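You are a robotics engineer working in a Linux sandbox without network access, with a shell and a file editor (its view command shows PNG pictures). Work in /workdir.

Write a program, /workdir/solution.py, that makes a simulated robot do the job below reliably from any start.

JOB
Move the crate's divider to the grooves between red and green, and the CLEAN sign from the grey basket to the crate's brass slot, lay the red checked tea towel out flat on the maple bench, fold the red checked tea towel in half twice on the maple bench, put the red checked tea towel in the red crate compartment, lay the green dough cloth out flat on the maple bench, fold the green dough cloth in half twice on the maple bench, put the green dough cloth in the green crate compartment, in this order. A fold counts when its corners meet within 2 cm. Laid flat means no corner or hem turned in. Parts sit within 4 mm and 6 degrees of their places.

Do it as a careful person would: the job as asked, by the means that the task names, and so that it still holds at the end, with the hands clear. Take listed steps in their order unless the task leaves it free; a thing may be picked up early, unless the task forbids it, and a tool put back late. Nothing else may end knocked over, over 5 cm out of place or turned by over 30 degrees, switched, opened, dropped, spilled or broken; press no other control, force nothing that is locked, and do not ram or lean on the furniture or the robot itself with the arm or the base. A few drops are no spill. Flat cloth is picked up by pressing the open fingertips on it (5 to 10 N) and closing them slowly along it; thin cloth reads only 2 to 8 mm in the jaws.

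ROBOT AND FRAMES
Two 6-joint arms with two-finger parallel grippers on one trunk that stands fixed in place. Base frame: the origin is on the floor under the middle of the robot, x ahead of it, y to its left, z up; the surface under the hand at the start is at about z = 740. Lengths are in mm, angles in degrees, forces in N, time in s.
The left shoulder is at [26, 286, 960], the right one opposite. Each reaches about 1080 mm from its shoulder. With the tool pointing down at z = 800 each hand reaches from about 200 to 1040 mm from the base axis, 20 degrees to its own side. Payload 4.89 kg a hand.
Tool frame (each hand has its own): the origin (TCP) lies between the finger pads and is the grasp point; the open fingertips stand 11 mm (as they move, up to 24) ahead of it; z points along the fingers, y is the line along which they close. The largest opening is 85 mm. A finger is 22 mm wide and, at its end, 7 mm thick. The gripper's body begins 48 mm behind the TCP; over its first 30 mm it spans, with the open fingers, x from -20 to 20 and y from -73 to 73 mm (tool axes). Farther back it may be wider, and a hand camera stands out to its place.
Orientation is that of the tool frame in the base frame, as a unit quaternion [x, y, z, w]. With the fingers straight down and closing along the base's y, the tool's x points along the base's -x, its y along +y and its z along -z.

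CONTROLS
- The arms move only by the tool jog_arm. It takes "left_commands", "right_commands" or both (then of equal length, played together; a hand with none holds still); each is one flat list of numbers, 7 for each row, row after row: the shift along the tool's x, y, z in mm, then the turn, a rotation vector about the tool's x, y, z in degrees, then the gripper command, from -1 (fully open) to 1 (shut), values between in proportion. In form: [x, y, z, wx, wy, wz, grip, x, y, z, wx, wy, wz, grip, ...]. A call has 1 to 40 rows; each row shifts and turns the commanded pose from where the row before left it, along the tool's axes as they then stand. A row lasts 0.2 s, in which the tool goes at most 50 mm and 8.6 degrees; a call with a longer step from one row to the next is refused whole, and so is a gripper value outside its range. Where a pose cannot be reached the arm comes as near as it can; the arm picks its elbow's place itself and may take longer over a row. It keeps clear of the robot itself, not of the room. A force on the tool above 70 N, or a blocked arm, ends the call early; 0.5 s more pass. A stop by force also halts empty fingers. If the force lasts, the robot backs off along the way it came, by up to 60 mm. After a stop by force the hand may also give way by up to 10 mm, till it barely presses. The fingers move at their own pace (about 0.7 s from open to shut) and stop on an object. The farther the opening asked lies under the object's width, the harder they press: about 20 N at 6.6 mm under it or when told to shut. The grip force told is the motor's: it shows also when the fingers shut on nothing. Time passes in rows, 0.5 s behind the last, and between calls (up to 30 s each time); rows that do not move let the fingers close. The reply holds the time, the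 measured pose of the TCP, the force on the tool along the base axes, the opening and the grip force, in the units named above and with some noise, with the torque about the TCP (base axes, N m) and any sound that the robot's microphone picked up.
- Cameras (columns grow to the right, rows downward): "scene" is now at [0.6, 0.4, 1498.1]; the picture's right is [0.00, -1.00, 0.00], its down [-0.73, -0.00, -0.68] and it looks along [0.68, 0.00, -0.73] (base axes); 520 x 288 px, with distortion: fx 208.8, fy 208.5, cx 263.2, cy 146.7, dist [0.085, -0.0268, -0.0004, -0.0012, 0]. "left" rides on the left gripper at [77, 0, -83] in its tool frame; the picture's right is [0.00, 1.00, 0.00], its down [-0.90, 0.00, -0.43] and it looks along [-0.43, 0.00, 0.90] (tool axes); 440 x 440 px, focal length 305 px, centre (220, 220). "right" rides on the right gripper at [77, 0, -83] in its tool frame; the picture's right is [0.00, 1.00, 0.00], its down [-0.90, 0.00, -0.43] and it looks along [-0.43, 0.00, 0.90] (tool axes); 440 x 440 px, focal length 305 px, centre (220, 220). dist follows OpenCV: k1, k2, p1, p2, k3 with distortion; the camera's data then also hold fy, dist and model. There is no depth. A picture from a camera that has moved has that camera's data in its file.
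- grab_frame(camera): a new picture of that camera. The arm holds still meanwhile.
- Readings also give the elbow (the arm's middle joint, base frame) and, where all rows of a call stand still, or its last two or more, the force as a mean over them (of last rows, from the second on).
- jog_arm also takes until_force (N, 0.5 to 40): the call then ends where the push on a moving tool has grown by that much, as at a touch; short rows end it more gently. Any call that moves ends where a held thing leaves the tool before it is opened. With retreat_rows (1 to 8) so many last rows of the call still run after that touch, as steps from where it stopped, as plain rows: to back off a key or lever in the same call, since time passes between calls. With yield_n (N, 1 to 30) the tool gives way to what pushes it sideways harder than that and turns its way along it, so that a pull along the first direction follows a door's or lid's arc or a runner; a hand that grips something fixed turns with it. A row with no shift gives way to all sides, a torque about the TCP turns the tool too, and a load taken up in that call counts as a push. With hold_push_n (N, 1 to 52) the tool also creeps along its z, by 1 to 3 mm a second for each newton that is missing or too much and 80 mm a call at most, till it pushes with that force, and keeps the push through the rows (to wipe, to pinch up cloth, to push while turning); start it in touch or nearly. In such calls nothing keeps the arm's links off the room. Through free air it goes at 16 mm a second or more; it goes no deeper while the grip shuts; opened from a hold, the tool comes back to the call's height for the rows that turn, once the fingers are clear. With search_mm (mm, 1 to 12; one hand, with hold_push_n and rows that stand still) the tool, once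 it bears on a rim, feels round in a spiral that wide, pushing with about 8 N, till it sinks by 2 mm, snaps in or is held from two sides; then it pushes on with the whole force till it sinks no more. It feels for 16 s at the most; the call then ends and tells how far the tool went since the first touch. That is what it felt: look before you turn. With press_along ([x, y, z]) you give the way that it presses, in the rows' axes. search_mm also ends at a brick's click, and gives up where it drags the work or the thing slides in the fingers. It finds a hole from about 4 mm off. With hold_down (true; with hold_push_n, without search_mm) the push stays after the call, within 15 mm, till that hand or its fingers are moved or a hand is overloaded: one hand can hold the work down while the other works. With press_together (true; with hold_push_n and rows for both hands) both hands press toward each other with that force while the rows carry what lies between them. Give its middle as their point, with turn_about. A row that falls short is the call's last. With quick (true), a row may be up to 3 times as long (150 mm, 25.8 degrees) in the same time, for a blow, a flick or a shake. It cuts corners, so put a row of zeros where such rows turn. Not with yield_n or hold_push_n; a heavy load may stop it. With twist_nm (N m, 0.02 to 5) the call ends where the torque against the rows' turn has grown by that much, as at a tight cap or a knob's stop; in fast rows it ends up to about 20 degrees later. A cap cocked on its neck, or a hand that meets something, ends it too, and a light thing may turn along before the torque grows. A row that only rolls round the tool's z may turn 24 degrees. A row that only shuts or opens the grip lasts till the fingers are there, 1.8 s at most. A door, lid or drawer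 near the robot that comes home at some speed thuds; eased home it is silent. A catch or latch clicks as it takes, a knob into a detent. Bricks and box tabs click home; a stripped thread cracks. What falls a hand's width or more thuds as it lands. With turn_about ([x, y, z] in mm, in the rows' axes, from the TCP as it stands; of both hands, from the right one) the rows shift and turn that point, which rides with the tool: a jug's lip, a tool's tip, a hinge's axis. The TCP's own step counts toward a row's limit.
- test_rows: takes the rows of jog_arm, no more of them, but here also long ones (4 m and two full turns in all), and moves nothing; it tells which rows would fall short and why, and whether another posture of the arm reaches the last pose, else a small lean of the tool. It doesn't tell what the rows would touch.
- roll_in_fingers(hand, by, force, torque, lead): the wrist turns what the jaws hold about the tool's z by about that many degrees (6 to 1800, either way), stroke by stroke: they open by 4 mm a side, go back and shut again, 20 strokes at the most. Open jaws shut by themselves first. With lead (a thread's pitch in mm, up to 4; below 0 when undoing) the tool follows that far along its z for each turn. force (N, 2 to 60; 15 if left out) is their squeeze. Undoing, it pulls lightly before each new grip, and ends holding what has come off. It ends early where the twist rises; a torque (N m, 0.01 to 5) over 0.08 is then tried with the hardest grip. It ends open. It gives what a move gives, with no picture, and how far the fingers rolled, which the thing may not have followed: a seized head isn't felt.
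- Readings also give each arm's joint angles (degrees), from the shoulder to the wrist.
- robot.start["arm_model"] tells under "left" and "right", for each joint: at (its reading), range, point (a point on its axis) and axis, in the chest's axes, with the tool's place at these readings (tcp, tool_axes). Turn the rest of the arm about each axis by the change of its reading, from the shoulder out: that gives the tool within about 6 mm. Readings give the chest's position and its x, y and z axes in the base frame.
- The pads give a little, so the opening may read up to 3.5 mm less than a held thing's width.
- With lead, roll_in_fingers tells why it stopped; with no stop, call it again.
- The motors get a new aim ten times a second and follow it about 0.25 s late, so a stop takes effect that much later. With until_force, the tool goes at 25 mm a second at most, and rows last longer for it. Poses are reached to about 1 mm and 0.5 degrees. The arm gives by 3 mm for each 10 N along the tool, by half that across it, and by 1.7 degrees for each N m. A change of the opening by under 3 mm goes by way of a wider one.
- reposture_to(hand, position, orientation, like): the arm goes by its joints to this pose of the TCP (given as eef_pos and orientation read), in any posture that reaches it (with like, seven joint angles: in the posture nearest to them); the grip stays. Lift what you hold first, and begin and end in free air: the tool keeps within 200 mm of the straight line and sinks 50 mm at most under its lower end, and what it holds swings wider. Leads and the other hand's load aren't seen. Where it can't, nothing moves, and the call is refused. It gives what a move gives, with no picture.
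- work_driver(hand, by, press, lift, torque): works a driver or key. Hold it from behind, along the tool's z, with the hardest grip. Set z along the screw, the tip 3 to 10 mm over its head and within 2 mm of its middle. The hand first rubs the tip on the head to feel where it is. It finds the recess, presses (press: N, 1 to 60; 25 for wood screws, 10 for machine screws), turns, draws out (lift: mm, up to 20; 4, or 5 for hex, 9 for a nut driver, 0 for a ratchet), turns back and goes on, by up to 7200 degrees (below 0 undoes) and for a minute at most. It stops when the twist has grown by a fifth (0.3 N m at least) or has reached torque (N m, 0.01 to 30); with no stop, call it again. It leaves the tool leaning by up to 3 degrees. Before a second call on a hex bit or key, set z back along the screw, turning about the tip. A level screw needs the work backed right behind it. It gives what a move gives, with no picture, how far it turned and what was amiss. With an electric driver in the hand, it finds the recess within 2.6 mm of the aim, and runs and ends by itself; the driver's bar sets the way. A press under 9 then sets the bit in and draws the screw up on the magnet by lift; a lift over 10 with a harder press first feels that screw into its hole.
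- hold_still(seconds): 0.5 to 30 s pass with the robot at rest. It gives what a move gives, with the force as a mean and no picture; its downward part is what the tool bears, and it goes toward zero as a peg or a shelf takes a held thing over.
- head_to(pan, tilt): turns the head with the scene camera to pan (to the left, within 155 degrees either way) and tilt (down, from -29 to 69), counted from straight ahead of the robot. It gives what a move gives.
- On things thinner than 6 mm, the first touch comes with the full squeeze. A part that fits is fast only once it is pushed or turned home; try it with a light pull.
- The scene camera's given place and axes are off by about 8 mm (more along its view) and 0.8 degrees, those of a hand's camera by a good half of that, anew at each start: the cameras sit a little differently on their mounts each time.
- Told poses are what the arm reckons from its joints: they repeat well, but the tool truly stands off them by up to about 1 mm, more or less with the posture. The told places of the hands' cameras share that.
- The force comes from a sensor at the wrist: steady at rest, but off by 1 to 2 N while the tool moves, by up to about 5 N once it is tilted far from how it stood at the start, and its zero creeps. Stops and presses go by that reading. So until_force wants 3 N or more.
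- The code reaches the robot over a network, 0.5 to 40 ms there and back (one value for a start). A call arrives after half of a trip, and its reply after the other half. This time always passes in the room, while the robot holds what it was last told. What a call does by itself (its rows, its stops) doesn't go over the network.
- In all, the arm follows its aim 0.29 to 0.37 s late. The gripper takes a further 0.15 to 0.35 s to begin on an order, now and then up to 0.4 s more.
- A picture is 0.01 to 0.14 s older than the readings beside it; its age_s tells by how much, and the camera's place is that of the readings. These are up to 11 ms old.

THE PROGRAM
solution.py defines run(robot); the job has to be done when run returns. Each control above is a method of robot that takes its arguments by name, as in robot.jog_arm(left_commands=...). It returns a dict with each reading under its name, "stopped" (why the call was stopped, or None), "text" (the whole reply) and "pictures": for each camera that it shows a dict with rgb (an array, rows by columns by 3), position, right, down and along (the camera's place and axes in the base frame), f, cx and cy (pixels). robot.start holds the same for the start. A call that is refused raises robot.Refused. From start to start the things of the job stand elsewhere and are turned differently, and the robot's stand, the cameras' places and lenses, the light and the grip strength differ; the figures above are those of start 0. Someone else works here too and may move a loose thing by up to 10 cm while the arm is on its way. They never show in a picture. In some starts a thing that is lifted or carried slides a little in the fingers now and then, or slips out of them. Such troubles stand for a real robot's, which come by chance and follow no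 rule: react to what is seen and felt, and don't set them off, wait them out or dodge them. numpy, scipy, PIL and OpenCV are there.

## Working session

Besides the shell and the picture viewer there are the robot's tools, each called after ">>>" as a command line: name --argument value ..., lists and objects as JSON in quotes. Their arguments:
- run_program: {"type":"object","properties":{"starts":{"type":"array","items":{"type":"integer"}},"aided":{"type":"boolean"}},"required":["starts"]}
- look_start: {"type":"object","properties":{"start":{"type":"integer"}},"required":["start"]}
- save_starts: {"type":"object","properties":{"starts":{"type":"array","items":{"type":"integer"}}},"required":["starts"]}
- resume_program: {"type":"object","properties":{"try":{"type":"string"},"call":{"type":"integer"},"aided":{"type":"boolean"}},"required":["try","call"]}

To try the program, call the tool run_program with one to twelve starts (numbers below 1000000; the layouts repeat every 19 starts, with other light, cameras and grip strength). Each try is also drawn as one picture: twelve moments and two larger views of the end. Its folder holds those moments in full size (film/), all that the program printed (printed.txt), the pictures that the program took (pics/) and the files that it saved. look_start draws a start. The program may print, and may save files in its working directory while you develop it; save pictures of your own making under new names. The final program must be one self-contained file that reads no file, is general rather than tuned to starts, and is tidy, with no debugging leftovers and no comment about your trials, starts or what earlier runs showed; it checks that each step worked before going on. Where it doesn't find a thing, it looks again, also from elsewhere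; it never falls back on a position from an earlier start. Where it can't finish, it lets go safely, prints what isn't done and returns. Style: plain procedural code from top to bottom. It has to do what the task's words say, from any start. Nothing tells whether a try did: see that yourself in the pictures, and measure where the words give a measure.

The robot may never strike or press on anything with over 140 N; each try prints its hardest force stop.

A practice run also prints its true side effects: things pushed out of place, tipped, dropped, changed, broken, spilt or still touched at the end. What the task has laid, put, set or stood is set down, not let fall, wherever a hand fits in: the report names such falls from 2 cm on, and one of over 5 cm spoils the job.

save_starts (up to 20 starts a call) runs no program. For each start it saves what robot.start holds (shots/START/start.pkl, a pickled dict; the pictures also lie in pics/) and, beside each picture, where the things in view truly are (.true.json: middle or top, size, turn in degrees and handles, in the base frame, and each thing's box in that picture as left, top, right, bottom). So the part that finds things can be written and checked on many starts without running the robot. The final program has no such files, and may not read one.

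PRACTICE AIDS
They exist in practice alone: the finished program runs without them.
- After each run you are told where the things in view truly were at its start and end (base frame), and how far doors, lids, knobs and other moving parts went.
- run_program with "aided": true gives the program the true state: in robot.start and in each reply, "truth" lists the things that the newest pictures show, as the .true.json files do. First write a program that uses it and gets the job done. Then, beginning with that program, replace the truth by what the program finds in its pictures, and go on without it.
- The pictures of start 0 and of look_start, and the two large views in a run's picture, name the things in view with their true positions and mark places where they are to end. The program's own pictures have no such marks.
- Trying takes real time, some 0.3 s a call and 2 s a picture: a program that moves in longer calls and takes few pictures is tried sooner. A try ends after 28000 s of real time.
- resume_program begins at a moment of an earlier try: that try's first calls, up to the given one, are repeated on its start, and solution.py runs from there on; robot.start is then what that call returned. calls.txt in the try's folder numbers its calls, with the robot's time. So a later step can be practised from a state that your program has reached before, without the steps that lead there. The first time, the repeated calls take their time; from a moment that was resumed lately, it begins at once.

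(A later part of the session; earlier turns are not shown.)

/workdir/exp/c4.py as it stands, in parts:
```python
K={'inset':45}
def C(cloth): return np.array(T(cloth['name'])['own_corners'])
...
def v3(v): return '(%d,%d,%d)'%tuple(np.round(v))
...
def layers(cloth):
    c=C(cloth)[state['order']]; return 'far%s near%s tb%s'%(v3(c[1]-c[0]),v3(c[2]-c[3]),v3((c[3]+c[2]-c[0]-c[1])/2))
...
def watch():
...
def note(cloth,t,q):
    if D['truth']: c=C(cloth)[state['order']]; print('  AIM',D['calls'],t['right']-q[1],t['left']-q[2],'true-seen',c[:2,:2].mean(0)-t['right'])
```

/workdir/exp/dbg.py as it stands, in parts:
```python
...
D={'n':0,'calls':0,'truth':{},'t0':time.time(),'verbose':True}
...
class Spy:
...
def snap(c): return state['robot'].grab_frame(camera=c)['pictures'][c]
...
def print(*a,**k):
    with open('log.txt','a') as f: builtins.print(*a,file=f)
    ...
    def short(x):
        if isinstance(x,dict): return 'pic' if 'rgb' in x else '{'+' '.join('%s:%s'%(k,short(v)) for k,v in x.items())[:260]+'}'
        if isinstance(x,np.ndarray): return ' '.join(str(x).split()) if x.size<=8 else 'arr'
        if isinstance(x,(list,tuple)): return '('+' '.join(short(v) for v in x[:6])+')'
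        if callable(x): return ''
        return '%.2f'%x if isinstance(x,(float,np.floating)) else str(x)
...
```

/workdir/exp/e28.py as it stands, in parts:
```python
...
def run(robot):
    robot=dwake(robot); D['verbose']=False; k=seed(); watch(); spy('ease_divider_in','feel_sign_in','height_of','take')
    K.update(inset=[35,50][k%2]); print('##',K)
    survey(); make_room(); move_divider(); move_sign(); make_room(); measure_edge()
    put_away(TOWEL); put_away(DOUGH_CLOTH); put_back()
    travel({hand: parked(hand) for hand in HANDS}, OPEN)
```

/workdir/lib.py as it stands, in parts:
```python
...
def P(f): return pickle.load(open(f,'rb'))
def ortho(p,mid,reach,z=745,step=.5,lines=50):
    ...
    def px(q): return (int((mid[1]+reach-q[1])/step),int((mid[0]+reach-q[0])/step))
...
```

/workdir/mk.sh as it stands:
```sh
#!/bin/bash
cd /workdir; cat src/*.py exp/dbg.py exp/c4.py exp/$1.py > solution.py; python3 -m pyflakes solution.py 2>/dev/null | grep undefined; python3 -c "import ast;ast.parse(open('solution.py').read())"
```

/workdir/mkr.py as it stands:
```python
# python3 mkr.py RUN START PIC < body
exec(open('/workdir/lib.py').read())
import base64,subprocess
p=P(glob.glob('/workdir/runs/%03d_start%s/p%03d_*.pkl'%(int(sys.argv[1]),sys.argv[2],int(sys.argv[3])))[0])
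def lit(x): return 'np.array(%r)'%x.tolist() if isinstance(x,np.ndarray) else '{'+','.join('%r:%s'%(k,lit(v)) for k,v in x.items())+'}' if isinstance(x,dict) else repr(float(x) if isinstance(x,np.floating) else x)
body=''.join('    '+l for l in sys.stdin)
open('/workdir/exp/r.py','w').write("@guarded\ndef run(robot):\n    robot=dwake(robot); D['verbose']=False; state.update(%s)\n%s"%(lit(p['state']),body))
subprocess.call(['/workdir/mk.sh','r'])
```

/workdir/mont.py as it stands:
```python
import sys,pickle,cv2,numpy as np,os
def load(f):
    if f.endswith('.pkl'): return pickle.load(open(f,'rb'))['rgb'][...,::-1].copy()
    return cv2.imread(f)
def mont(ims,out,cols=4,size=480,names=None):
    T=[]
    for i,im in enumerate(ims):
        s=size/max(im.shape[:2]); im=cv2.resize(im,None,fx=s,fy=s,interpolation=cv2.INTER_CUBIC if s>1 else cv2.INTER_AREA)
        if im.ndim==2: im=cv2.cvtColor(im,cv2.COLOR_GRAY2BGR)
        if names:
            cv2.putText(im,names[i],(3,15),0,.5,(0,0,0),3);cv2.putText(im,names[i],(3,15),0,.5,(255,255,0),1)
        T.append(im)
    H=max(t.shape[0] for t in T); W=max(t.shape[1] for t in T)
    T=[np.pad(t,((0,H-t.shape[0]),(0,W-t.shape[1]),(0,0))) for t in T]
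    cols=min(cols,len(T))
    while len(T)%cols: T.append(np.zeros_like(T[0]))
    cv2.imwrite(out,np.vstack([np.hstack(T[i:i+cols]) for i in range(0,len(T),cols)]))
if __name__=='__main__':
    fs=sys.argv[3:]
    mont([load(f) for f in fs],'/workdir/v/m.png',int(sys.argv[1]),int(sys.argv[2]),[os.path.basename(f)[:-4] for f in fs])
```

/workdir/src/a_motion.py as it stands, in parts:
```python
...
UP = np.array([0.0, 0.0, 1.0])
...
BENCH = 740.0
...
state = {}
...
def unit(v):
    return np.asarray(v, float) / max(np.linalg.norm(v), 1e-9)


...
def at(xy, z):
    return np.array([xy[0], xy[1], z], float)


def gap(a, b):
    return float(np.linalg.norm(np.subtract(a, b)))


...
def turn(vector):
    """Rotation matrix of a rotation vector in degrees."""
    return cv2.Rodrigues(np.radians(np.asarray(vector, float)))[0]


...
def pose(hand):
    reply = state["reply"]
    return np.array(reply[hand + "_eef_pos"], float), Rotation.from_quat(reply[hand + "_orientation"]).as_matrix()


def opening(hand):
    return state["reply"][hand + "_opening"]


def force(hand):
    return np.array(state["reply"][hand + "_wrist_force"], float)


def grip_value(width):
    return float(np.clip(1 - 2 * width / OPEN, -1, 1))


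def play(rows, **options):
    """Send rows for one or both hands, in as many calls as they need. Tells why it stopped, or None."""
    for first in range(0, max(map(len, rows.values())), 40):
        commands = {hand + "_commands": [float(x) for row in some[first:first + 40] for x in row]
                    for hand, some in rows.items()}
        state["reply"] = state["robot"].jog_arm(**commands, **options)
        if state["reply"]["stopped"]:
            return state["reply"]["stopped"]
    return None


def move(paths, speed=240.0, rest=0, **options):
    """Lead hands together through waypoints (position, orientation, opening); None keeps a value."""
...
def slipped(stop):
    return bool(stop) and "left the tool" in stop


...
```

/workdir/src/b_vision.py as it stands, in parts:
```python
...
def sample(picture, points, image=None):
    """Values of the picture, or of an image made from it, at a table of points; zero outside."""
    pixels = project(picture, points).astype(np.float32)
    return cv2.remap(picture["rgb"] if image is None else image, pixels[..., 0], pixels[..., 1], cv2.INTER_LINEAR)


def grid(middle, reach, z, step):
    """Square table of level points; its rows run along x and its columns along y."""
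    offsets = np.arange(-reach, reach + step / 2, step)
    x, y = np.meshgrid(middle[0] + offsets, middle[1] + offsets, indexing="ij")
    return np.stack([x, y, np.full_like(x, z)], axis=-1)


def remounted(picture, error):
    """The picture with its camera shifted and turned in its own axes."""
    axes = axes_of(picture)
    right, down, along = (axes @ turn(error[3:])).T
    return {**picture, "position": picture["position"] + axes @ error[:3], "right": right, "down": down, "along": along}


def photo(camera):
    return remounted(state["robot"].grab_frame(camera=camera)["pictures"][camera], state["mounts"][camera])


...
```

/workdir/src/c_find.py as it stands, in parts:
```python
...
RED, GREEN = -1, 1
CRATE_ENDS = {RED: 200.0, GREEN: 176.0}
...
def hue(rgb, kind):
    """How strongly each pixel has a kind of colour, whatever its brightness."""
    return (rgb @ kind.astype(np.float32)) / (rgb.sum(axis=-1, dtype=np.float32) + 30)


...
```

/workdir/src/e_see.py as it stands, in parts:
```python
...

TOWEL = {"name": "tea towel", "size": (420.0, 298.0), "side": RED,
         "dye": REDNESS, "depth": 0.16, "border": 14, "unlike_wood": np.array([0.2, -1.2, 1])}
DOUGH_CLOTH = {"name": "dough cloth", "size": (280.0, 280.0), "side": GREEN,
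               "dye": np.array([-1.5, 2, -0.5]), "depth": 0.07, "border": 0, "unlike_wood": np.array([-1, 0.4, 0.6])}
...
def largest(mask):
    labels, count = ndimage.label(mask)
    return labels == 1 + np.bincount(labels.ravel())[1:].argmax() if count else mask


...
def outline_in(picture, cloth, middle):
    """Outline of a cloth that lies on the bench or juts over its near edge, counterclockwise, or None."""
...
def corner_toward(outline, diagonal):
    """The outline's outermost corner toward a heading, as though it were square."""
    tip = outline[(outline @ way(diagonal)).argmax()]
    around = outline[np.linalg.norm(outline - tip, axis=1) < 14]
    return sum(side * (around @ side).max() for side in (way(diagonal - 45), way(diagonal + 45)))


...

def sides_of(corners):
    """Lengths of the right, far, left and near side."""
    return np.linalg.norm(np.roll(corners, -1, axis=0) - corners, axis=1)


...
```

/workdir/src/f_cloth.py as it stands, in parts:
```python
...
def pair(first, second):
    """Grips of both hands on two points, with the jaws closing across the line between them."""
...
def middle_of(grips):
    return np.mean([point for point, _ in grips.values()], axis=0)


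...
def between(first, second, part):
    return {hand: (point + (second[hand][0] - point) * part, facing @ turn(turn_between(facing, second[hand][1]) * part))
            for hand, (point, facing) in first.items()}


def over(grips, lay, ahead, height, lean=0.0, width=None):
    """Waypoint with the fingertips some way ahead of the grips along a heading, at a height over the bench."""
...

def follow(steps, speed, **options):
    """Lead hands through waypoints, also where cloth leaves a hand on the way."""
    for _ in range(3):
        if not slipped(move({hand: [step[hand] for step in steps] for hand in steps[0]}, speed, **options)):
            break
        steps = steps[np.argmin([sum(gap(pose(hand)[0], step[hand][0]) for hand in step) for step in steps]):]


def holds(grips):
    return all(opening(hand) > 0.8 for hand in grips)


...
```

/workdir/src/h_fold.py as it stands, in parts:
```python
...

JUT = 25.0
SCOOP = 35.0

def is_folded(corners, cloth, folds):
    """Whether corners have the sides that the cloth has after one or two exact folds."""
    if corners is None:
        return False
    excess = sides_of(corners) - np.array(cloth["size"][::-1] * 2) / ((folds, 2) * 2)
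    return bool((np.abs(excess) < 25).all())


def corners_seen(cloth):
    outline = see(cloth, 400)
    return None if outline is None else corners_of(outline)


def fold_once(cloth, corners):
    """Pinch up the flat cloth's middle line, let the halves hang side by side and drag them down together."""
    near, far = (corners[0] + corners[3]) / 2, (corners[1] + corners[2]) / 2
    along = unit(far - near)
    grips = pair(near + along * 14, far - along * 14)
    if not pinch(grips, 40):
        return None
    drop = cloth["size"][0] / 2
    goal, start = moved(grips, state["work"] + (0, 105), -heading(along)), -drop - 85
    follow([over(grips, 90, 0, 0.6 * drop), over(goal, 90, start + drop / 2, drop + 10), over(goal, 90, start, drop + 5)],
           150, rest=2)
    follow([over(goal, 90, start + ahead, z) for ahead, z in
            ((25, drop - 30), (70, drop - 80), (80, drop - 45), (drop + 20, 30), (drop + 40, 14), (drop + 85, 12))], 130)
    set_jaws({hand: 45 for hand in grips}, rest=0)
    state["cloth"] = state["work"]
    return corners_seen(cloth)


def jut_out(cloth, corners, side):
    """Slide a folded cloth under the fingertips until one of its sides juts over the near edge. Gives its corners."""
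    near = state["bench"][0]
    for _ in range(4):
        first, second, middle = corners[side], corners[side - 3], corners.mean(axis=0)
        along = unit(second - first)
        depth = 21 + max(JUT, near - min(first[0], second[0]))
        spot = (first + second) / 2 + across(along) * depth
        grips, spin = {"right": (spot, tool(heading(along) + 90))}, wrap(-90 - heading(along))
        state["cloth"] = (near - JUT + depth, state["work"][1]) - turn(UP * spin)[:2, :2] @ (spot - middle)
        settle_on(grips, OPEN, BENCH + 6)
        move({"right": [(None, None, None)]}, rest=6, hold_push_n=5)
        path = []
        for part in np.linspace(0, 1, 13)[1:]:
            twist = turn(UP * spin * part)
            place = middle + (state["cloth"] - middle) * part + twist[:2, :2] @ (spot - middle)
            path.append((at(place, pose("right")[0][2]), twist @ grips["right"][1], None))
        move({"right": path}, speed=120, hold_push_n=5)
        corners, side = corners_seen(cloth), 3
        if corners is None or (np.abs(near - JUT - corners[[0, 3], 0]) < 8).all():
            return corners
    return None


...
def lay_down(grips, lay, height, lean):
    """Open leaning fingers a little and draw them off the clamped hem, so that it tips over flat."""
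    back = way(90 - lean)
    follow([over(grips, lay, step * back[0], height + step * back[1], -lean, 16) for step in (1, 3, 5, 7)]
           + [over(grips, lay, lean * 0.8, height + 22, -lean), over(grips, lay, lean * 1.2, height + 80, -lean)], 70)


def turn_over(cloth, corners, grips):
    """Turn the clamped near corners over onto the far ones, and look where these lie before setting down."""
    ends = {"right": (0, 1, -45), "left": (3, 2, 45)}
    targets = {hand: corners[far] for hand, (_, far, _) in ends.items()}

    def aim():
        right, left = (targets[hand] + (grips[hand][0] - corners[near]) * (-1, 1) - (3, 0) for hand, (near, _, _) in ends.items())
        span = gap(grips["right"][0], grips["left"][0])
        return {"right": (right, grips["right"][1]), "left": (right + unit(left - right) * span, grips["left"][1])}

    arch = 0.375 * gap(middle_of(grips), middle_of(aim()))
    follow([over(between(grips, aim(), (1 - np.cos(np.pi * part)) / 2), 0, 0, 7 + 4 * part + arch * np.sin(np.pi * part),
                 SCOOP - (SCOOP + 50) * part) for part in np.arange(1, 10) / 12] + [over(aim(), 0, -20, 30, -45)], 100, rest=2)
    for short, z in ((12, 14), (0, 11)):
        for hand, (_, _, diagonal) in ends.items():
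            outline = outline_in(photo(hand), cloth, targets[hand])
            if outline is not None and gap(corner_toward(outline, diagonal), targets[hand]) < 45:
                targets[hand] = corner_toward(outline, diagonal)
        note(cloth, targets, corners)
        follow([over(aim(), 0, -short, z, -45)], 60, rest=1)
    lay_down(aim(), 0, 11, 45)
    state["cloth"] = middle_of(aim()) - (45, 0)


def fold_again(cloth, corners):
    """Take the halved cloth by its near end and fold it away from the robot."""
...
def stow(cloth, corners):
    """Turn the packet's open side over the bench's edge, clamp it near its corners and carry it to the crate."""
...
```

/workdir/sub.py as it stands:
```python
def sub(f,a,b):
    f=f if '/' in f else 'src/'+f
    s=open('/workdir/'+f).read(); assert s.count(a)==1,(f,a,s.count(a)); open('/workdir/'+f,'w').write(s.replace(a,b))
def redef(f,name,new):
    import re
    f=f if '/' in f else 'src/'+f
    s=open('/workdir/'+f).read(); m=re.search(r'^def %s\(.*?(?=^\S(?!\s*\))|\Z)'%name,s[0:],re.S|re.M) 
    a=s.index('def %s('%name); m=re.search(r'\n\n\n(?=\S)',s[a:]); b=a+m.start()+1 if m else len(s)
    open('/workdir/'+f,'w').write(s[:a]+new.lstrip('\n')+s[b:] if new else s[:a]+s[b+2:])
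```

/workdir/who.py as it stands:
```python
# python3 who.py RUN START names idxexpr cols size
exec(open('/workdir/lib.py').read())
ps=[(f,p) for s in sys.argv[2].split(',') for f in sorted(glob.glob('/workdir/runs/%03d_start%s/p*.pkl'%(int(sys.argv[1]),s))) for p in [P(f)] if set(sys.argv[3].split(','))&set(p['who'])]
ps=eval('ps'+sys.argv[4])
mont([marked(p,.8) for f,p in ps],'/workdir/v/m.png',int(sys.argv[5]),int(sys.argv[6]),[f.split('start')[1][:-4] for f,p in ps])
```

```bash
cd /workdir; cat runs/046_start44/log.txt | cut -c1-220
```

```text
== 85 5 120 -1 z 7.5 3.6 [0.1 0.7 0.6] [ 0.6  0.1 -0.4] [-53. -27. -27. -53.]
== 85 10 120 1 z 1.2 0.9 [-0.3  0.4  2.8] [-3.1  0.3 10. ] [58. 59. 59. 59.]
== 85 5 50 -1 z 7.6 2.0 [0.5 1.2 0.9] [-0.1  0.3  0. ] [0. 0. 0. 0.]
== 50 5 120 -1 z 8.0 4.9 [0.5 0.5 1.1] [0.4 0.7 1.1] [0. 0. 0. 0.]
== 0 5 120 -1 z 6.1 3.6 [0.1 0.4 0.8] [1.4 0.4 0.6] [0. 0. 0. 0.]
== 85 3 120 -1 z 12.3 10.7 [ 0.2 -0.3  0.9] [0.3 0.4 1.9] [0. 0. 0. 0.]
== 50 10 60 -1 z 3.9 1.2 [0.6 0.4 1. ] [2.6 0.5 9.4] [-50. -51. -51. -52.]
== 85 20 60 1 z 0.6 -5.3 [-1.8  0.1 17.2] [-3.7  0.3 14.4] [60. 60. 65. 64.]
## watch jut_out AttributeError("'NoneType' object has no attribute 'round'")
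== F2 tea #72 t=628 False far(37,15,0) near(31,-1,0) tb(-292,-9,0) S 326
```

```bash
cd /workdir
python3 - <<'E'
from sub import *
redef('f_cloth.py','gather','''
def press(hands, push):
    """Let the fingertips sink until they all bear on the cloth."""
    for _ in range(6):
        move({hand: [] for hand in hands}, rest=6, hold_push_n=push)
        if all(force(hand)[2] > 0.6 * push for hand in hands):
            return


def gather(hands, width, push, pace, drags=None):
    """Press the fingertips on a cloth, move them along it to an opening by `pace` mm a row, and drag them on."""
    starts, pulls = {hand: state["width"][hand] for hand in hands}, 8 if drags else 0
    press(hands, push)
    for _ in range(5):
        count = max(1, round(abs(max(starts.values()) - width) / pace))
        rows = {hand: [[0.15 * (-1) ** index, 0, 0, 0, 0, 0, grip_value(w)] for index, w in
                       enumerate([*np.linspace(start, width, count + 1)[1:]] + [width] * 3)]
                + [[*(at(drags[hand], 0) @ pose(hand)[1] / pulls), 0, 0, 0, grip_value(width)] for _ in range(pulls)]
                for hand, start in starts.items()}
        if not play(rows, hold_push_n=push):
            break
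        starts = {hand: opening(hand) for hand in hands}
    state["width"].update({hand: width for hand in hands})
''')
sub('h_fold.py','''        move({"right": [(None, None, None)]}, rest=6, hold_push_n=5)
''','''        press(grips, 7)
''')
sub('h_fold.py','speed=120, hold_push_n=5','speed=100, hold_push_n=7')
sub('h_fold.py','JUT = 25.0','JUT = 27.0')
E
python3 mkr.py 45 44 178 <<'E'
cloth=TOWEL; watch(); D['verbose']=True; K['inset']=68
q=fold_again(cloth,corners_seen(cloth)); stow(cloth,q)
E
```

```text
(no output)
```

>>> resume_program --try "045_start44" --call 178 --aided true

```text
start 44: the program ran to its end; ended at 604 s after 46 calls; force stops 0; side effects: none; picture: runs/047_start44/film.png
truly, at the start (base frame, mm): linen crate middle [594.0, -353.0, 765.0], turned 48.0 degrees; crate divider middle [470.0, -240.0, 779.0], turned 48.0 degrees; clean sign middle [336.0, 366.0, 781.0], turned -89.0 degrees; red checked tea towel middle [617.0, 372.0, 759.0], its own corners [[713.0, 483.0, 746.0], [518.0, 481.0, 768.0], [549.0, 262.0, 747.0], [707.0, 267.0, 749.0]], 32% lying open; maple bench top [710.0, 90.0, 740.0], turned 90.0 degrees; red crate compartment top [521.0, -287.0, 746.0], turned 48.0 degrees; green dough cloth middle [445.0, 369.0, 758.0], its own corners [[519.0, 453.0, 768.0], [349.0, 462.0, 753.0], [355.0, 268.0, 745.0], [540.0, 275.0, 745.0]], 46% lying open; green crate compartment top [668.0, -420.0, 746.0], turned 48.0 degrees; grey wash basket middle [529.0, 370.0, 767.0], turned -89.0 degrees
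truly, at the end (base frame, mm): linen crate middle [574.0, -438.0, 765.0], turned 88.0 degrees; crate divider middle [581.0, -438.0, 779.0], turned 89.0 degrees; clean sign middle [769.0, -444.0, 781.0], turned 88.0 degrees; red checked tea towel middle [309.0, -15.0, 718.0], its own corners [[284.0, -177.0, 667.0], [283.0, 117.0, 636.0], [280.0, 116.0, 624.0], [284.0, -165.0, 665.0]], 30% lying open; maple bench top [710.0, 90.0, 740.0], turned 90.0 degrees; red crate compartment top [476.0, -436.0, 746.0], turned 88.0 degrees; green dough cloth middle [471.0, 380.0, 757.0], its own corners [[565.0, 468.0, 745.0], [374.0, 475.0, 753.0], [376.0, 280.0, 745.0], [574.0, 285.0, 745.0]], 49% lying open; green crate compartment top [673.0, -441.0, 746.0], turned 88.0 degrees; grey wash basket middle [553.0, 379.0, 767.0], turned -90.0 degrees
```

```bash
cd /workdir; grep -v pic runs/047_start44/log.txt | cut -c1-170; python3 who.py 47 44 turn_over,stow : 3 400
```

```text
  #1 jog 3r 1s t=521 l [560.0, 338.4, 1020.2] F[-0.5, 1.2, 0.5] o85.1 g0.1 r [670.3, -23.5, 1037.7] F[0.0, -0.1, 1.2] o85.1 g0.0  
  #3 jog 9r 2s t=524 r [484.6, 0.5, 765.6] F[0.0, 0.7, 1.0] o85.1 g0.0  
  #4 jog 6r 2s t=525 r [483.7, 0.0, 756.4] F[0.1, 0.7, 0.6] o85.1 g0.1  
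  #5 jog 6r 3s t=527 r [484.2, 0.3, 751.8] F[-1.5, -0.2, 6.3] o85.1 g0.3  
  #6 jog 12r 5s t=530 r [307.1, -21.8, 751.8] F[2.6, 0.7, 6.8] o85.7 g0.4  
  #7 jog 11r 2s t=533 l [560.1, 338.5, 1020.1] F[-0.2, 1.6, 0.7] o85.1 g0.1 r [491.0, -29.5, 1035.2] F[0.4, -0.2, 0.9] o85.1 g0.0  
  J 8 [[265.0, -128.0], [564.0, -136.0], [566.0, 69.0], [257.0, 81.0]] far(12,-3,-2) near(4,9,-6) tb(-294,7,-5) 302
  #9 jog 16r 2s t=537 l [260.1, 64.5, 791.4] F[0.0, 0.7, 0.7] o56.3 g0.0 r [257.6, -112.9, 792.6] F[0.2, 0.5, 0.7] o56.3 g0.0  
  #10 jog 11r 1s t=538 l [261.2, 65.8, 771.7] F[-1.4, 0.3, 1.9] o56.3 g0.1 r [261.2, -112.1, 771.1] F[-0.2, 1.9, 0.5] o56.3 g0.1  ['left hand out of reach, approached as 
  CL 10 [56.3, 56.3]
  #11 jog 23r 4s t=544 l [531.5, 57.1, 786.0] F[-0.9, 2.6, 0.3] o0.0 g31.7 r [538.0, -121.5, 785.7] F[-0.7, -0.9, 1.6] o0.0 g31.1  
  AIM 13 [3.  1.5] [0. 0.] true-seen [-7.9  2.5]
  #14 jog 3r 2s t=545 l [539.0, 57.6, 770.9] F[-1.0, 2.1, 0.9] o0.0 g31.4 r [549.3, -118.8, 771.4] F[-0.2, -1.2, 2.6] o0.0 g31.6  
  AIM 16 [-21.  -0.] [0. 0.] true-seen [16.6  4. ]
  #17 jog 3r 2s t=547 l [551.5, 56.9, 767.9] F[-1.0, 2.1, 0.5] o0.0 g31.4 r [537.2, -120.3, 767.9] F[0.1, -1.0, 2.7] o0.0 g30.9  
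  #18 jog 12r 4s t=550 l [605.0, 56.7, 848.0] F[-0.6, 2.0, -0.3] o16.0 g0.1 r [589.9, -120.4, 847.5] F[-0.9, -0.9, 1.9] o16.0 g0.0  
  #19 jog 16r 2s t=554 l [559.9, 338.8, 1019.4] F[-0.4, 1.3, -0.1] o85.1 g0.1 r [562.8, -34.0, 1038.0] F[0.4, 0.6, 1.2] o85.1 g0.0  
  #21 jog 5r 1s t=556 l [560.3, 338.4, 1019.3] F[-0.5, 1.2, 0.2] o85.1 g0.1 r [521.0, -22.7, 1128.5] F[0.5, -0.7, 1.0] o85.1 g0.0  
== F2 tea #22 t=556 303 205 302 212 far(12,-4,-2) near(4,9,-4) tb(-294,28,-2) S 303
  #23 jog 14r 2s t=560 r [424.4, -76.7, 764.8] F[0.0, 0.4, 2.1] o85.1 g0.2  
  #24 jog 6r 1s t=562 r [424.4, -76.8, 757.8] F[0.2, 0.3, 1.1] o85.1 g0.1  
  #25 jog 6r 3s t=563 r [424.4, -76.8, 752.0] F[0.1, -0.2, 6.7] o85.1 g0.0  
  #26 jog 12r 7s t=566 r [306.7, -22.0, 751.7] F[1.8, -1.4, 8.0] o86.0 g1.8  
  #27 jog 10r 4s t=569 l [559.8, 338.0, 1019.9] F[0.0, 1.2, 0.4] o85.1 g0.1 r [444.4, -22.6, 1034.9] F[0.3, -0.2, 0.9] o85.1 g0.0  
  #29 jog 8r 1s t=572 r [316.9, -24.6, 764.8] F[0.3, 0.4, 1.1] o85.1 g0.1  
  #30 jog 6r 2s t=573 r [316.9, -24.4, 753.5] F[-0.5, 1.0, 0.6] o85.1 g0.0  
  #31 jog 6r 3s t=575 r [317.4, -23.9, 752.0] F[-0.6, -0.2, 6.3] o85.7 g0.5  
  #32 jog 12r 6s t=578 r [306.7, -21.8, 751.9] F[2.9, 0.5, 7.2] o85.7 g0.4  
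  #33 jog 10r 4s t=581 l [559.9, 338.4, 1019.7] F[-0.6, 1.5, 0.5] o85.1 g0.0 r [429.8, -7.8, 1034.8] F[0.0, -0.3, 1.2] o85.1 g0.1  
  #35 jog 7r 1s t=583 r [326.2, -20.3, 765.0] F[0.0, 0.9, 1.1] o85.1 g0.0  
  #36 jog 6r 1s t=585 r [326.2, -20.3, 759.1] F[-0.2, 0.3, 0.8] o85.1 g0.0  
  #37 jog 6r 3s t=587 r [326.1, -19.9, 752.0] F[-1.0, -0.2, 6.1] o85.1 g0.2  
  #38 jog 12r 9s t=590 r [307.8, -21.8, 751.9] F[2.2, 0.6, 5.1] o85.1 g0.2  
  #39 jog 10r 5s t=593 l [559.8, 338.3, 1020.0] F[0.0, 0.8, 0.1] o85.1 g0.1 r [420.5, -11.1, 1035.7] F[-0.2, 0.3, 1.1] o85.1 g0.1  
  #41 jog 7r 2s t=595 r [329.4, -19.4, 764.4] F[0.3, 0.6, 0.5] o85.1 g0.0  
  #42 jog 6r 2s t=597 r [329.2, -19.2, 755.5] F[-0.1, 0.9, 1.6] o85.1 g0.1  
  #43 jog 6r 3s t=599 r [329.3, -19.3, 751.8] F[-0.6, -0.6, 6.6] o85.1 g0.2  
  #44 jog 12r 7s t=602 r [306.7, -20.9, 752.0] F[2.4, 0.1, 5.6] o85.1 g0.0  
  #45 jog 10r 5s t=604 l [559.9, 338.3, 1019.9] F[-0.4, 1.4, 0.4] o85.1 g0.0 r [408.5, -14.4, 1036.1] F[0.0, -0.3, 0.5] o85.1 g0.1  
## watch jut_out AttributeError("'NoneType' object has no attribute 'round'")
== ST tea #46 t=604 far(0,-12,2) near(3,1,12) tb(-2,288,-36) S 296 top 756.0Traceback (most recent call last):
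  File "/workdir/who.py", line 4, in <module>
    ps=eval('ps'+sys.argv[4])
  File "<string>", line 1
    ps:
      ^
SyntaxError: invalid syntax
```

```bash
cd /workdir && python3 - <<'E'
from sub import *
sub('h_fold.py','SCOOP = 35.0','SCOOP = 30.0')
sub('f_cloth.py','opening(hand) > 0.8 for','0.8 < opening(hand) < 16 for')
sub('h_fold.py','((12, 14), (0, 11))','((20, 26), (0, 11))')
E
python3 mkr.py 45 44 178 <<'E'
cloth=TOWEL; watch(); K['inset']=68
q=fold_again(cloth,corners_seen(cloth))
if is_folded(q,cloth,2): stow(cloth,q)
E
```

```text
(no output)
```

>>> resume_program --try "045_start44" --call 178 --aided true

```text
start 44: the program ran to its end; ended at 597 s after 35 calls; force stops 0; side effects: none; picture: runs/048_start44/film.png
truly, at the start (base frame, mm): linen crate middle [594.0, -353.0, 765.0], turned 48.0 degrees; crate divider middle [470.0, -240.0, 779.0], turned 48.0 degrees; clean sign middle [336.0, 366.0, 781.0], turned -89.0 degrees; red checked tea towel middle [617.0, 372.0, 759.0], its own corners [[713.0, 483.0, 746.0], [518.0, 481.0, 768.0], [549.0, 262.0, 747.0], [707.0, 267.0, 749.0]], 32% lying open; maple bench top [710.0, 90.0, 740.0], turned 90.0 degrees; red crate compartment top [521.0, -287.0, 746.0], turned 48.0 degrees; green dough cloth middle [445.0, 369.0, 758.0], its own corners [[519.0, 453.0, 768.0], [349.0, 462.0, 753.0], [355.0, 268.0, 745.0], [540.0, 275.0, 745.0]], 46% lying open; green crate compartment top [668.0, -420.0, 746.0], turned 48.0 degrees; grey wash basket middle [529.0, 370.0, 767.0], turned -89.0 degrees
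truly, at the end (base frame, mm): linen crate middle [574.0, -439.0, 765.0], turned 89.0 degrees; crate divider middle [580.0, -438.0, 779.0], turned 89.0 degrees; clean sign middle [769.0, -444.0, 781.0], turned 88.0 degrees; red checked tea towel middle [478.0, -436.0, 751.0], its own corners [[545.0, -530.0, 747.0], [528.0, -536.0, 767.0], [555.0, -541.0, 747.0], [518.0, -525.0, 747.0]], 29% lying open; maple bench top [710.0, 90.0, 740.0], turned 90.0 degrees; red crate compartment top [475.0, -436.0, 746.0], turned 89.0 degrees; green dough cloth middle [471.0, 380.0, 757.0], its own corners [[565.0, 468.0, 745.0], [374.0, 475.0, 753.0], [376.0, 280.0, 745.0], [574.0, 285.0, 745.0]], 49% lying open; green crate compartment top [673.0, -441.0, 746.0], turned 89.0 degrees; grey wash basket middle [553.0, 379.0, 767.0], turned -90.0 degrees
```

```bash
cd /workdir; grep -v pic runs/048_start44/log.txt | cut -c1-170; python3 who.py 48 44 turn_over,stow "[:]" 3 400
```

```text
  J 8 [[265.0, -128.0], [564.0, -136.0], [566.0, 69.0], [255.0, 81.0]] far(11,-4,-2) near(4,9,-6) tb(-294,6,-5) 301
  CL 10 [3.6, 3.9]
  AIM 13 [0. 0.] [0. 0.] true-seen [-13.9   3. ]
  AIM 16 [0. 0.] [0. 0.] true-seen [-13.9   3. ]
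== F2 tea #20 t=556 156 211 150 226 far(17,9,0) near(-22,4,7) tb(4,2,4) S 24
  J 26 [[257.0, -101.0], [469.0, -108.0], [481.0, 42.0], [260.0, 52.0]] far(5,-19,6) near(5,24,7) tb(0,-4,8) 27
  CL 30 [6.7]
== ST tea #35 t=597 far(27,-5,0) near(-27,5,20) tb(10,-11,10) S 40 top 771.0
```

View /workdir/v/m.png

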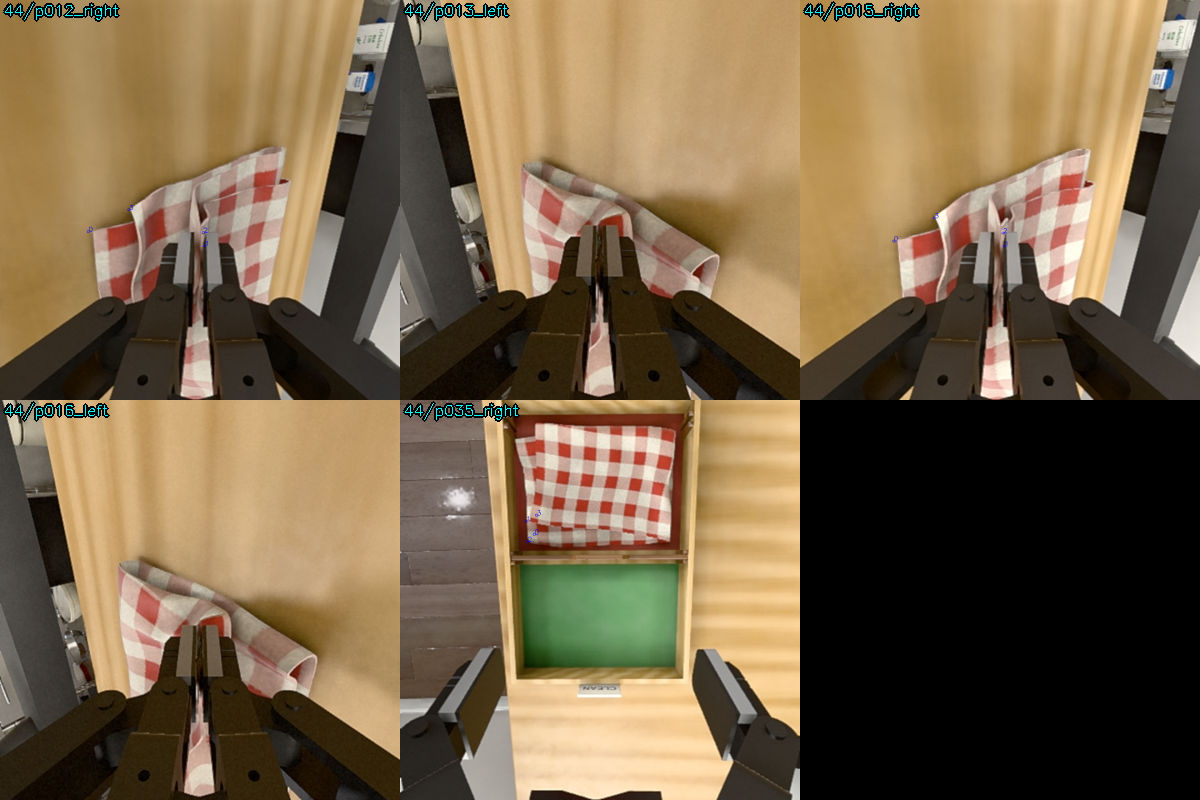

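```bash
cd /workdir && cat > /tmp/t.py <<'E'
exec(open('/workdir/lib.py').read())
ims=[]
for f,h,m,dg in (('p012_right','right',(564,-136),-45),('p013_left','left',(566,69),45)):
    p=P('/workdir/runs/048_start44/%s.pkl'%f); state.update(p['state']); p=remounted(p,state['mounts'][h])
    o=outline_in(p,TOWEL,np.array(m)); im,px=ortho(p,m,150,744,.6,0)
    if o is not None:
        print(corner_toward(o,dg),o.min(0),o.max(0))
        for q in o: cv2.circle(im,px(q),1,(0,255,0))
    ims.append(im)
mont(ims,'/workdir/v/m.png',2,450)
E
python3 /tmp/t.py
```

```text
[ 499.5 -142. ] [ 382.5 -145. ] [504.   8.]
```

View /workdir/v/m.png

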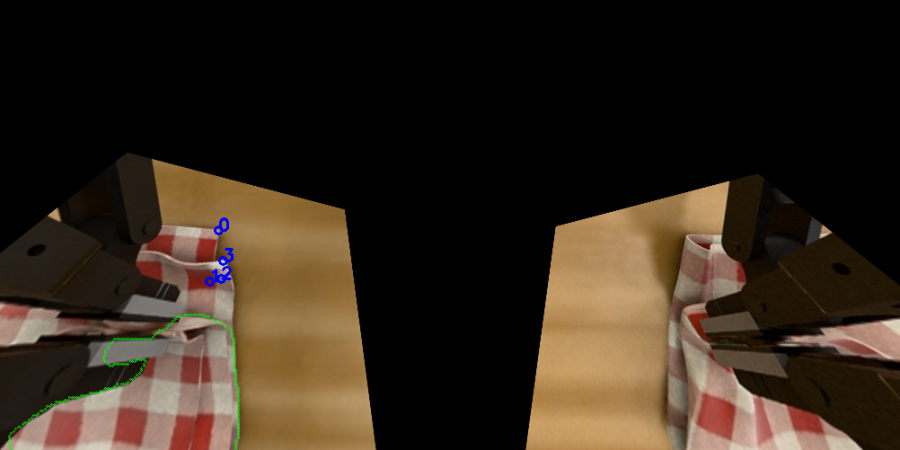

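```bash
cd /workdir && python3 - <<'E'
from sub import *
sub('e_see.py','def sides_of(','''def corner_near(picture, cloth, guess, diagonal):
    """A corner of the cloth that points toward a heading, from a close view; the guess where it does not show."""
    table = grid(guess, 36, BENCH + 3, 0.5)
    rgb = cv2.GaussianBlur(sample(picture, table), (0, 0), 1.5)
    value, lit = hue(rgb, cloth["unlike_wood"]), rgb.max(axis=-1) > 0.45 * np.median(rgb.max(axis=-1))
    wood, dye = np.percentile(value[lit], (25, 94))
    mask = largest(ndimage.binary_opening((value > (wood + dye) / 2) & lit, iterations=3))
    corner = corner_toward(table[mask][:, :2], diagonal) if dye - wood > 0.04 and mask.any() else guess
    return corner if gap(corner, guess) < 32 else guess


def sides_of(''')
sub('h_fold.py','''            outline = outline_in(photo(hand), cloth, targets[hand])
            if outline is not None and gap(corner_toward(outline, diagonal), targets[hand]) < 45:
                targets[hand] = corner_toward(outline, diagonal)
''','''            targets[hand] = corner_near(photo(hand), cloth, targets[hand], diagonal)
''')
E
cat >> exp/c4.py <<'E'
def trace_all(cloth):
    f=follow
    def g(steps,speed,**k):
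        n=K.get('every',99)
        for i in range(0,len(steps),n):
            f(steps[i:i+n],speed,**k); snap('right'); p,R=pose('right'); c=(C(cloth)[state['order']]-p-R[:,2]*24)@R
            print('   ',sys._getframe(1).f_code.co_name,D['calls'],layers(cloth),'| tool',*[v3(x) for x in c if abs(x[2])<70 and abs(x[1])<70],opening('right'))
    globals()['follow']=g
E
python3 mkr.py 38 2 57 <<'E'
cloth=TOWEL; state.update(filled=[],order=[3,0,1,2]); state['bench'][0]=387; watch(); K.update(inset=50,every=5); trace_all(cloth)
q=fold_again(cloth,corners_seen(cloth)); state['crate'][0]-=0
if is_folded(q,cloth,2): CRATE_ENDS[RED]=200; stow(cloth,q)
E
```

```text
(no output)
```

>>> resume_program --try "038_start2" --call 57 --aided true

```text
start 2: the program ran to its end; ended at 230 s after 54 calls; force stops 0; side effects: none; picture: runs/049_start2/film.png
truly, at the start (base frame, mm): linen crate middle [693.0, -387.0, 765.0], turned -163.0 degrees; crate divider middle [741.0, -547.0, 779.0], turned -163.0 degrees; clean sign middle [432.0, 245.0, 781.0], turned -87.0 degrees; red checked tea towel middle [713.0, 262.0, 759.0], its own corners [[805.0, 376.0, 746.0], [609.0, 366.0, 768.0], [649.0, 149.0, 747.0], [806.0, 160.0, 749.0]], 32% lying open; maple bench top [810.0, -10.0, 740.0], turned 90.0 degrees; red crate compartment top [722.0, -481.0, 746.0], turned -163.0 degrees; green dough cloth middle [541.0, 252.0, 758.0], its own corners [[613.0, 339.0, 767.0], [441.0, 341.0, 753.0], [455.0, 148.0, 745.0], [640.0, 162.0, 745.0]], 46% lying open; green crate compartment top [665.0, -291.0, 746.0], turned -163.0 degrees; grey wash basket middle [625.0, 256.0, 767.0], turned -87.0 degrees
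truly, at the end (base frame, mm): linen crate middle [636.0, -443.0, 765.0], turned -92.0 degrees; crate divider middle [803.0, -449.0, 779.0], turned -92.0 degrees; clean sign middle [409.0, 348.0, 781.0], turned -90.0 degrees; red checked tea towel middle [733.0, -442.0, 752.0], its own corners [[797.0, -537.0, 777.0], [777.0, -535.0, 777.0], [789.0, -531.0, 787.0], [796.0, -541.0, 772.0]], 25% lying open; maple bench top [810.0, -10.0, 740.0], turned 90.0 degrees; red crate compartment top [734.0, -446.0, 746.0], turned -92.0 degrees; green dough cloth middle [521.0, 350.0, 758.0], its own corners [[616.0, 434.0, 745.0], [424.0, 444.0, 753.0], [426.0, 250.0, 745.0], [624.0, 255.0, 745.0]], 50% lying open; green crate compartment top [536.0, -440.0, 746.0], turned -92.0 degrees; grey wash basket middle [602.0, 349.0, 767.0], turned -90.0 degrees
```

```bash
cd /workdir; grep -v pic runs/049_start2/log.txt | cut -c1-170
```

```text
  J 7 [[361.0, -146.0], [666.0, -156.0], [668.0, 45.0], [359.0, 64.0]] far(7,1,-3) near(1,9,0) tb(-295,13,-2) 299
    clamp 10 far(8,0,-3) near(3,7,-3) tb(-294,14,8) | tool (8,14,-18) (15,15,-22) 31.5
    clamp 12 far(7,0,-4) near(3,6,-7) tb(-282,12,22) | tool (8,1,-15) (14,0,-23) 2.9
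  CL 12 [2.5, 2.9]
    turn_over 14 far(7,0,-4) near(-1,6,-7) tb(-177,9,112) | tool (9,0,-15) (15,0,-22) 2.5
    turn_over 16 far(7,0,-3) near(-4,6,-3) tb(-30,1,41) | tool (12,-46,-10) (12,-53,-13) (8,1,-17) (14,0,-22) 2.5
  AIM 18 [1.  2.5] [-6.  -4.5] true-seen [-7.2  1. ]
    turn_over 20 far(7,0,-4) near(-4,6,-3) tb(-28,4,36) | tool (15,-42,-13) (15,-50,-15) (8,0,-17) (14,0,-22) 2.5
  AIM 22 [1.  2.5] [-6. -4.] true-seen [-7.2  1. ]
    turn_over 24 far(6,2,-4) near(-4,6,-3) tb(-16,5,22) | tool (17,-23,-14) (15,-30,-15) (9,1,-17) (15,0,-22) 2.5
    lay_down 26 far(6,3,-4) near(-14,6,4) tb(-12,4,5) | tool (17,-16,23) (14,-23,22) (9,-1,31) (15,-14,24) 16.3
    lay_down 28 far(6,3,-4) near(-14,6,4) tb(-12,4,5) | tool 16.3
== F2 tea #30 t=187 133 214 139 225 far(6,3,-4) near(-14,6,4) tb(-12,4,5) S 24
  J 35 [[364.0, -111.0], [576.0, -131.0], [583.0, 11.0], [362.0, 24.0]] far(4,-6,-6) near(7,14,4) tb(4,11,7) 25
    clamp 40 far(3,-9,-5) near(6,15,7) tb(4,11,10) | tool (-61,-23,-14) (-70,-23,-9) (-47,-9,-20) (-62,-18,-16) 32.5
    clamp 42 far(-2,-7,-11) near(8,15,3) tb(8,10,10) | tool (-61,-15,-20) (-68,-22,-12) (-47,-3,-20) (-62,-11,-22) 4.0
  CL 42 [4.0]
    carry 44 far(-4,-9,-2) near(-8,17,1) tb(29,24,6) | tool (-50,-33,-13) (-54,-42,-10) (-46,3,-19) (-64,-3,-18) 3.6
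    carry 46 far(4,-10,-1) near(-18,8,3) tb(7,38,8) | tool (-46,-36,-11) (-50,-46,-10) (-45,1,-20) (-63,-6,-17) 3.6
    carry 48 far(3,3,5) near(-13,14,-2) tb(-15,22,12) | tool (-48,-13,-22) (-51,-8,-26) (-27,20,-24) (-41,7,-31) 3.6
    lay_down 50 far(1,4,5) near(-12,-4,-10) tb(-14,6,8) | tool (-50,-10,3) (-51,-5,0) (-31,-3,0) (-43,4,-8) 15.6
    lay_down 52 far(1,4,5) near(-12,-4,-10) tb(-14,6,8) | tool (-50,-23,61) (-51,-17,57) (-31,-16,58) (-43,-8,50) 15.6
== ST tea #54 t=230 far(1,4,5) near(-12,-4,-10) tb(-14,6,8) S 21 top 787.0
```

```bash
cd /workdir
python3 - <<'E'
from sub import *
redef('h_fold.py','turn_over','''
def turn_over(cloth, corners, grips):
    """Turn the clamped near corners over onto the far ones, and look where these lie before setting down."""
    ends = {"right": (0, 1, -45), "left": (3, 2, 45)}
    targets = {hand: corners[far] for hand, (_, far, _) in ends.items()}

    def aim():
        right, left = (targets[hand] + (grips[hand][0] - corners[near]) * (-1, 1) - (cloth["short"], 0)
                       for hand, (near, _, _) in ends.items())
        span = gap(grips["right"][0], grips["left"][0])
        return {"right": (right, grips["right"][1]), "left": (right + unit(left - right) * span, grips["left"][1])}

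    def arch(twelfths):
        height = 0.375 * gap(middle_of(grips), middle_of(aim()))
        follow([over(between(grips, aim(), (1 - np.cos(np.pi * part)) / 2), 0, 0, 7 + 4 * part + height * np.sin(np.pi * part),
                     SCOOP - (SCOOP + 45) * part) for part in np.array(twelfths) / 12], 100, rest=2)

    arch(range(1, 11))
    for hand, (_, _, diagonal) in ends.items():
        targets[hand] = corner_near(photo(hand), cloth, targets[hand], diagonal)
    note(cloth, targets, corners)
    arch((11, 12))
    lay_down(aim(), 0, 11, 45)
    state["cloth"] = middle_of(aim()) - (45, 0)
''')
sub('h_fold.py','''    grips = pair(near + along * 14, far - along * 14)
''','''    grips = {hand: (point, turn(UP * -cloth["skew"]) @ facing)
             for hand, (point, facing) in pair(near + along * 14, far - along * 14).items()}
''')
sub('e_see.py','"side": RED,','"side": RED, "skew": 10, "short": 3,')
sub('e_see.py','"side": GREEN,','"side": GREEN, "skew": 0, "short": 8,')
sub('h_fold.py','JUT = 27.0','JUT = 26.0')
sub('a_motion.py','''            return state["reply"]["stopped"]
''','''            return state["reply"]["stopped"]
        if "out of reach" in state["reply"]["text"]:
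            return "out of reach"
''')
redef('f_cloth.py','follow','''
def follow(steps, speed, **options):
    """Lead hands through waypoints, also where cloth leaves a hand or an arm falls short. Tells what else stopped them."""
    for _ in range(4):
        stop = move({hand: [step[hand] for step in steps] for hand in steps[0]}, speed, **options)
        if not slipped(stop) and stop != "out of reach":
            return stop
        nearest = np.argmin([sum(gap(pose(hand)[0], step[hand][0]) for hand in step) for step in steps])
        steps = steps[min(nearest + (stop == "out of reach"), len(steps) - 1):]
    return None
''')
sub('exp/e28.py',"K.update(inset=[35,50][k%2]); print('##',K)","K.update(inset=[24,45][k%2]); TOWEL['skew']=[7,14][k//2%2]; print('##',K,TOWEL['skew'])")
E
cat > /tmp/t.py <<'E'
exec(open('/workdir/lib.py').read())
print([(s,int(abs(sum(P('/workdir/shots/%d/start.pkl'%s)['left_eef_pos'])*10))%4) for s in range(20)])
print(turn(UP*-10)@[0,-20,0])
E
python3 /tmp/t.py; ./mk.sh e28
```

```text
[(0, 1), (1, 2), (2, 0), (3, 1), (4, 0), (5, 1), (6, 2), (7, 2), (8, 1), (9, 0), (10, 2), (11, 2), (12, 0), (13, 2), (14, 0), (15, 1), (16, 3), (17, 2), (18, 3), (19, 0)]
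[ -3.5 -19.7   0. ]
```

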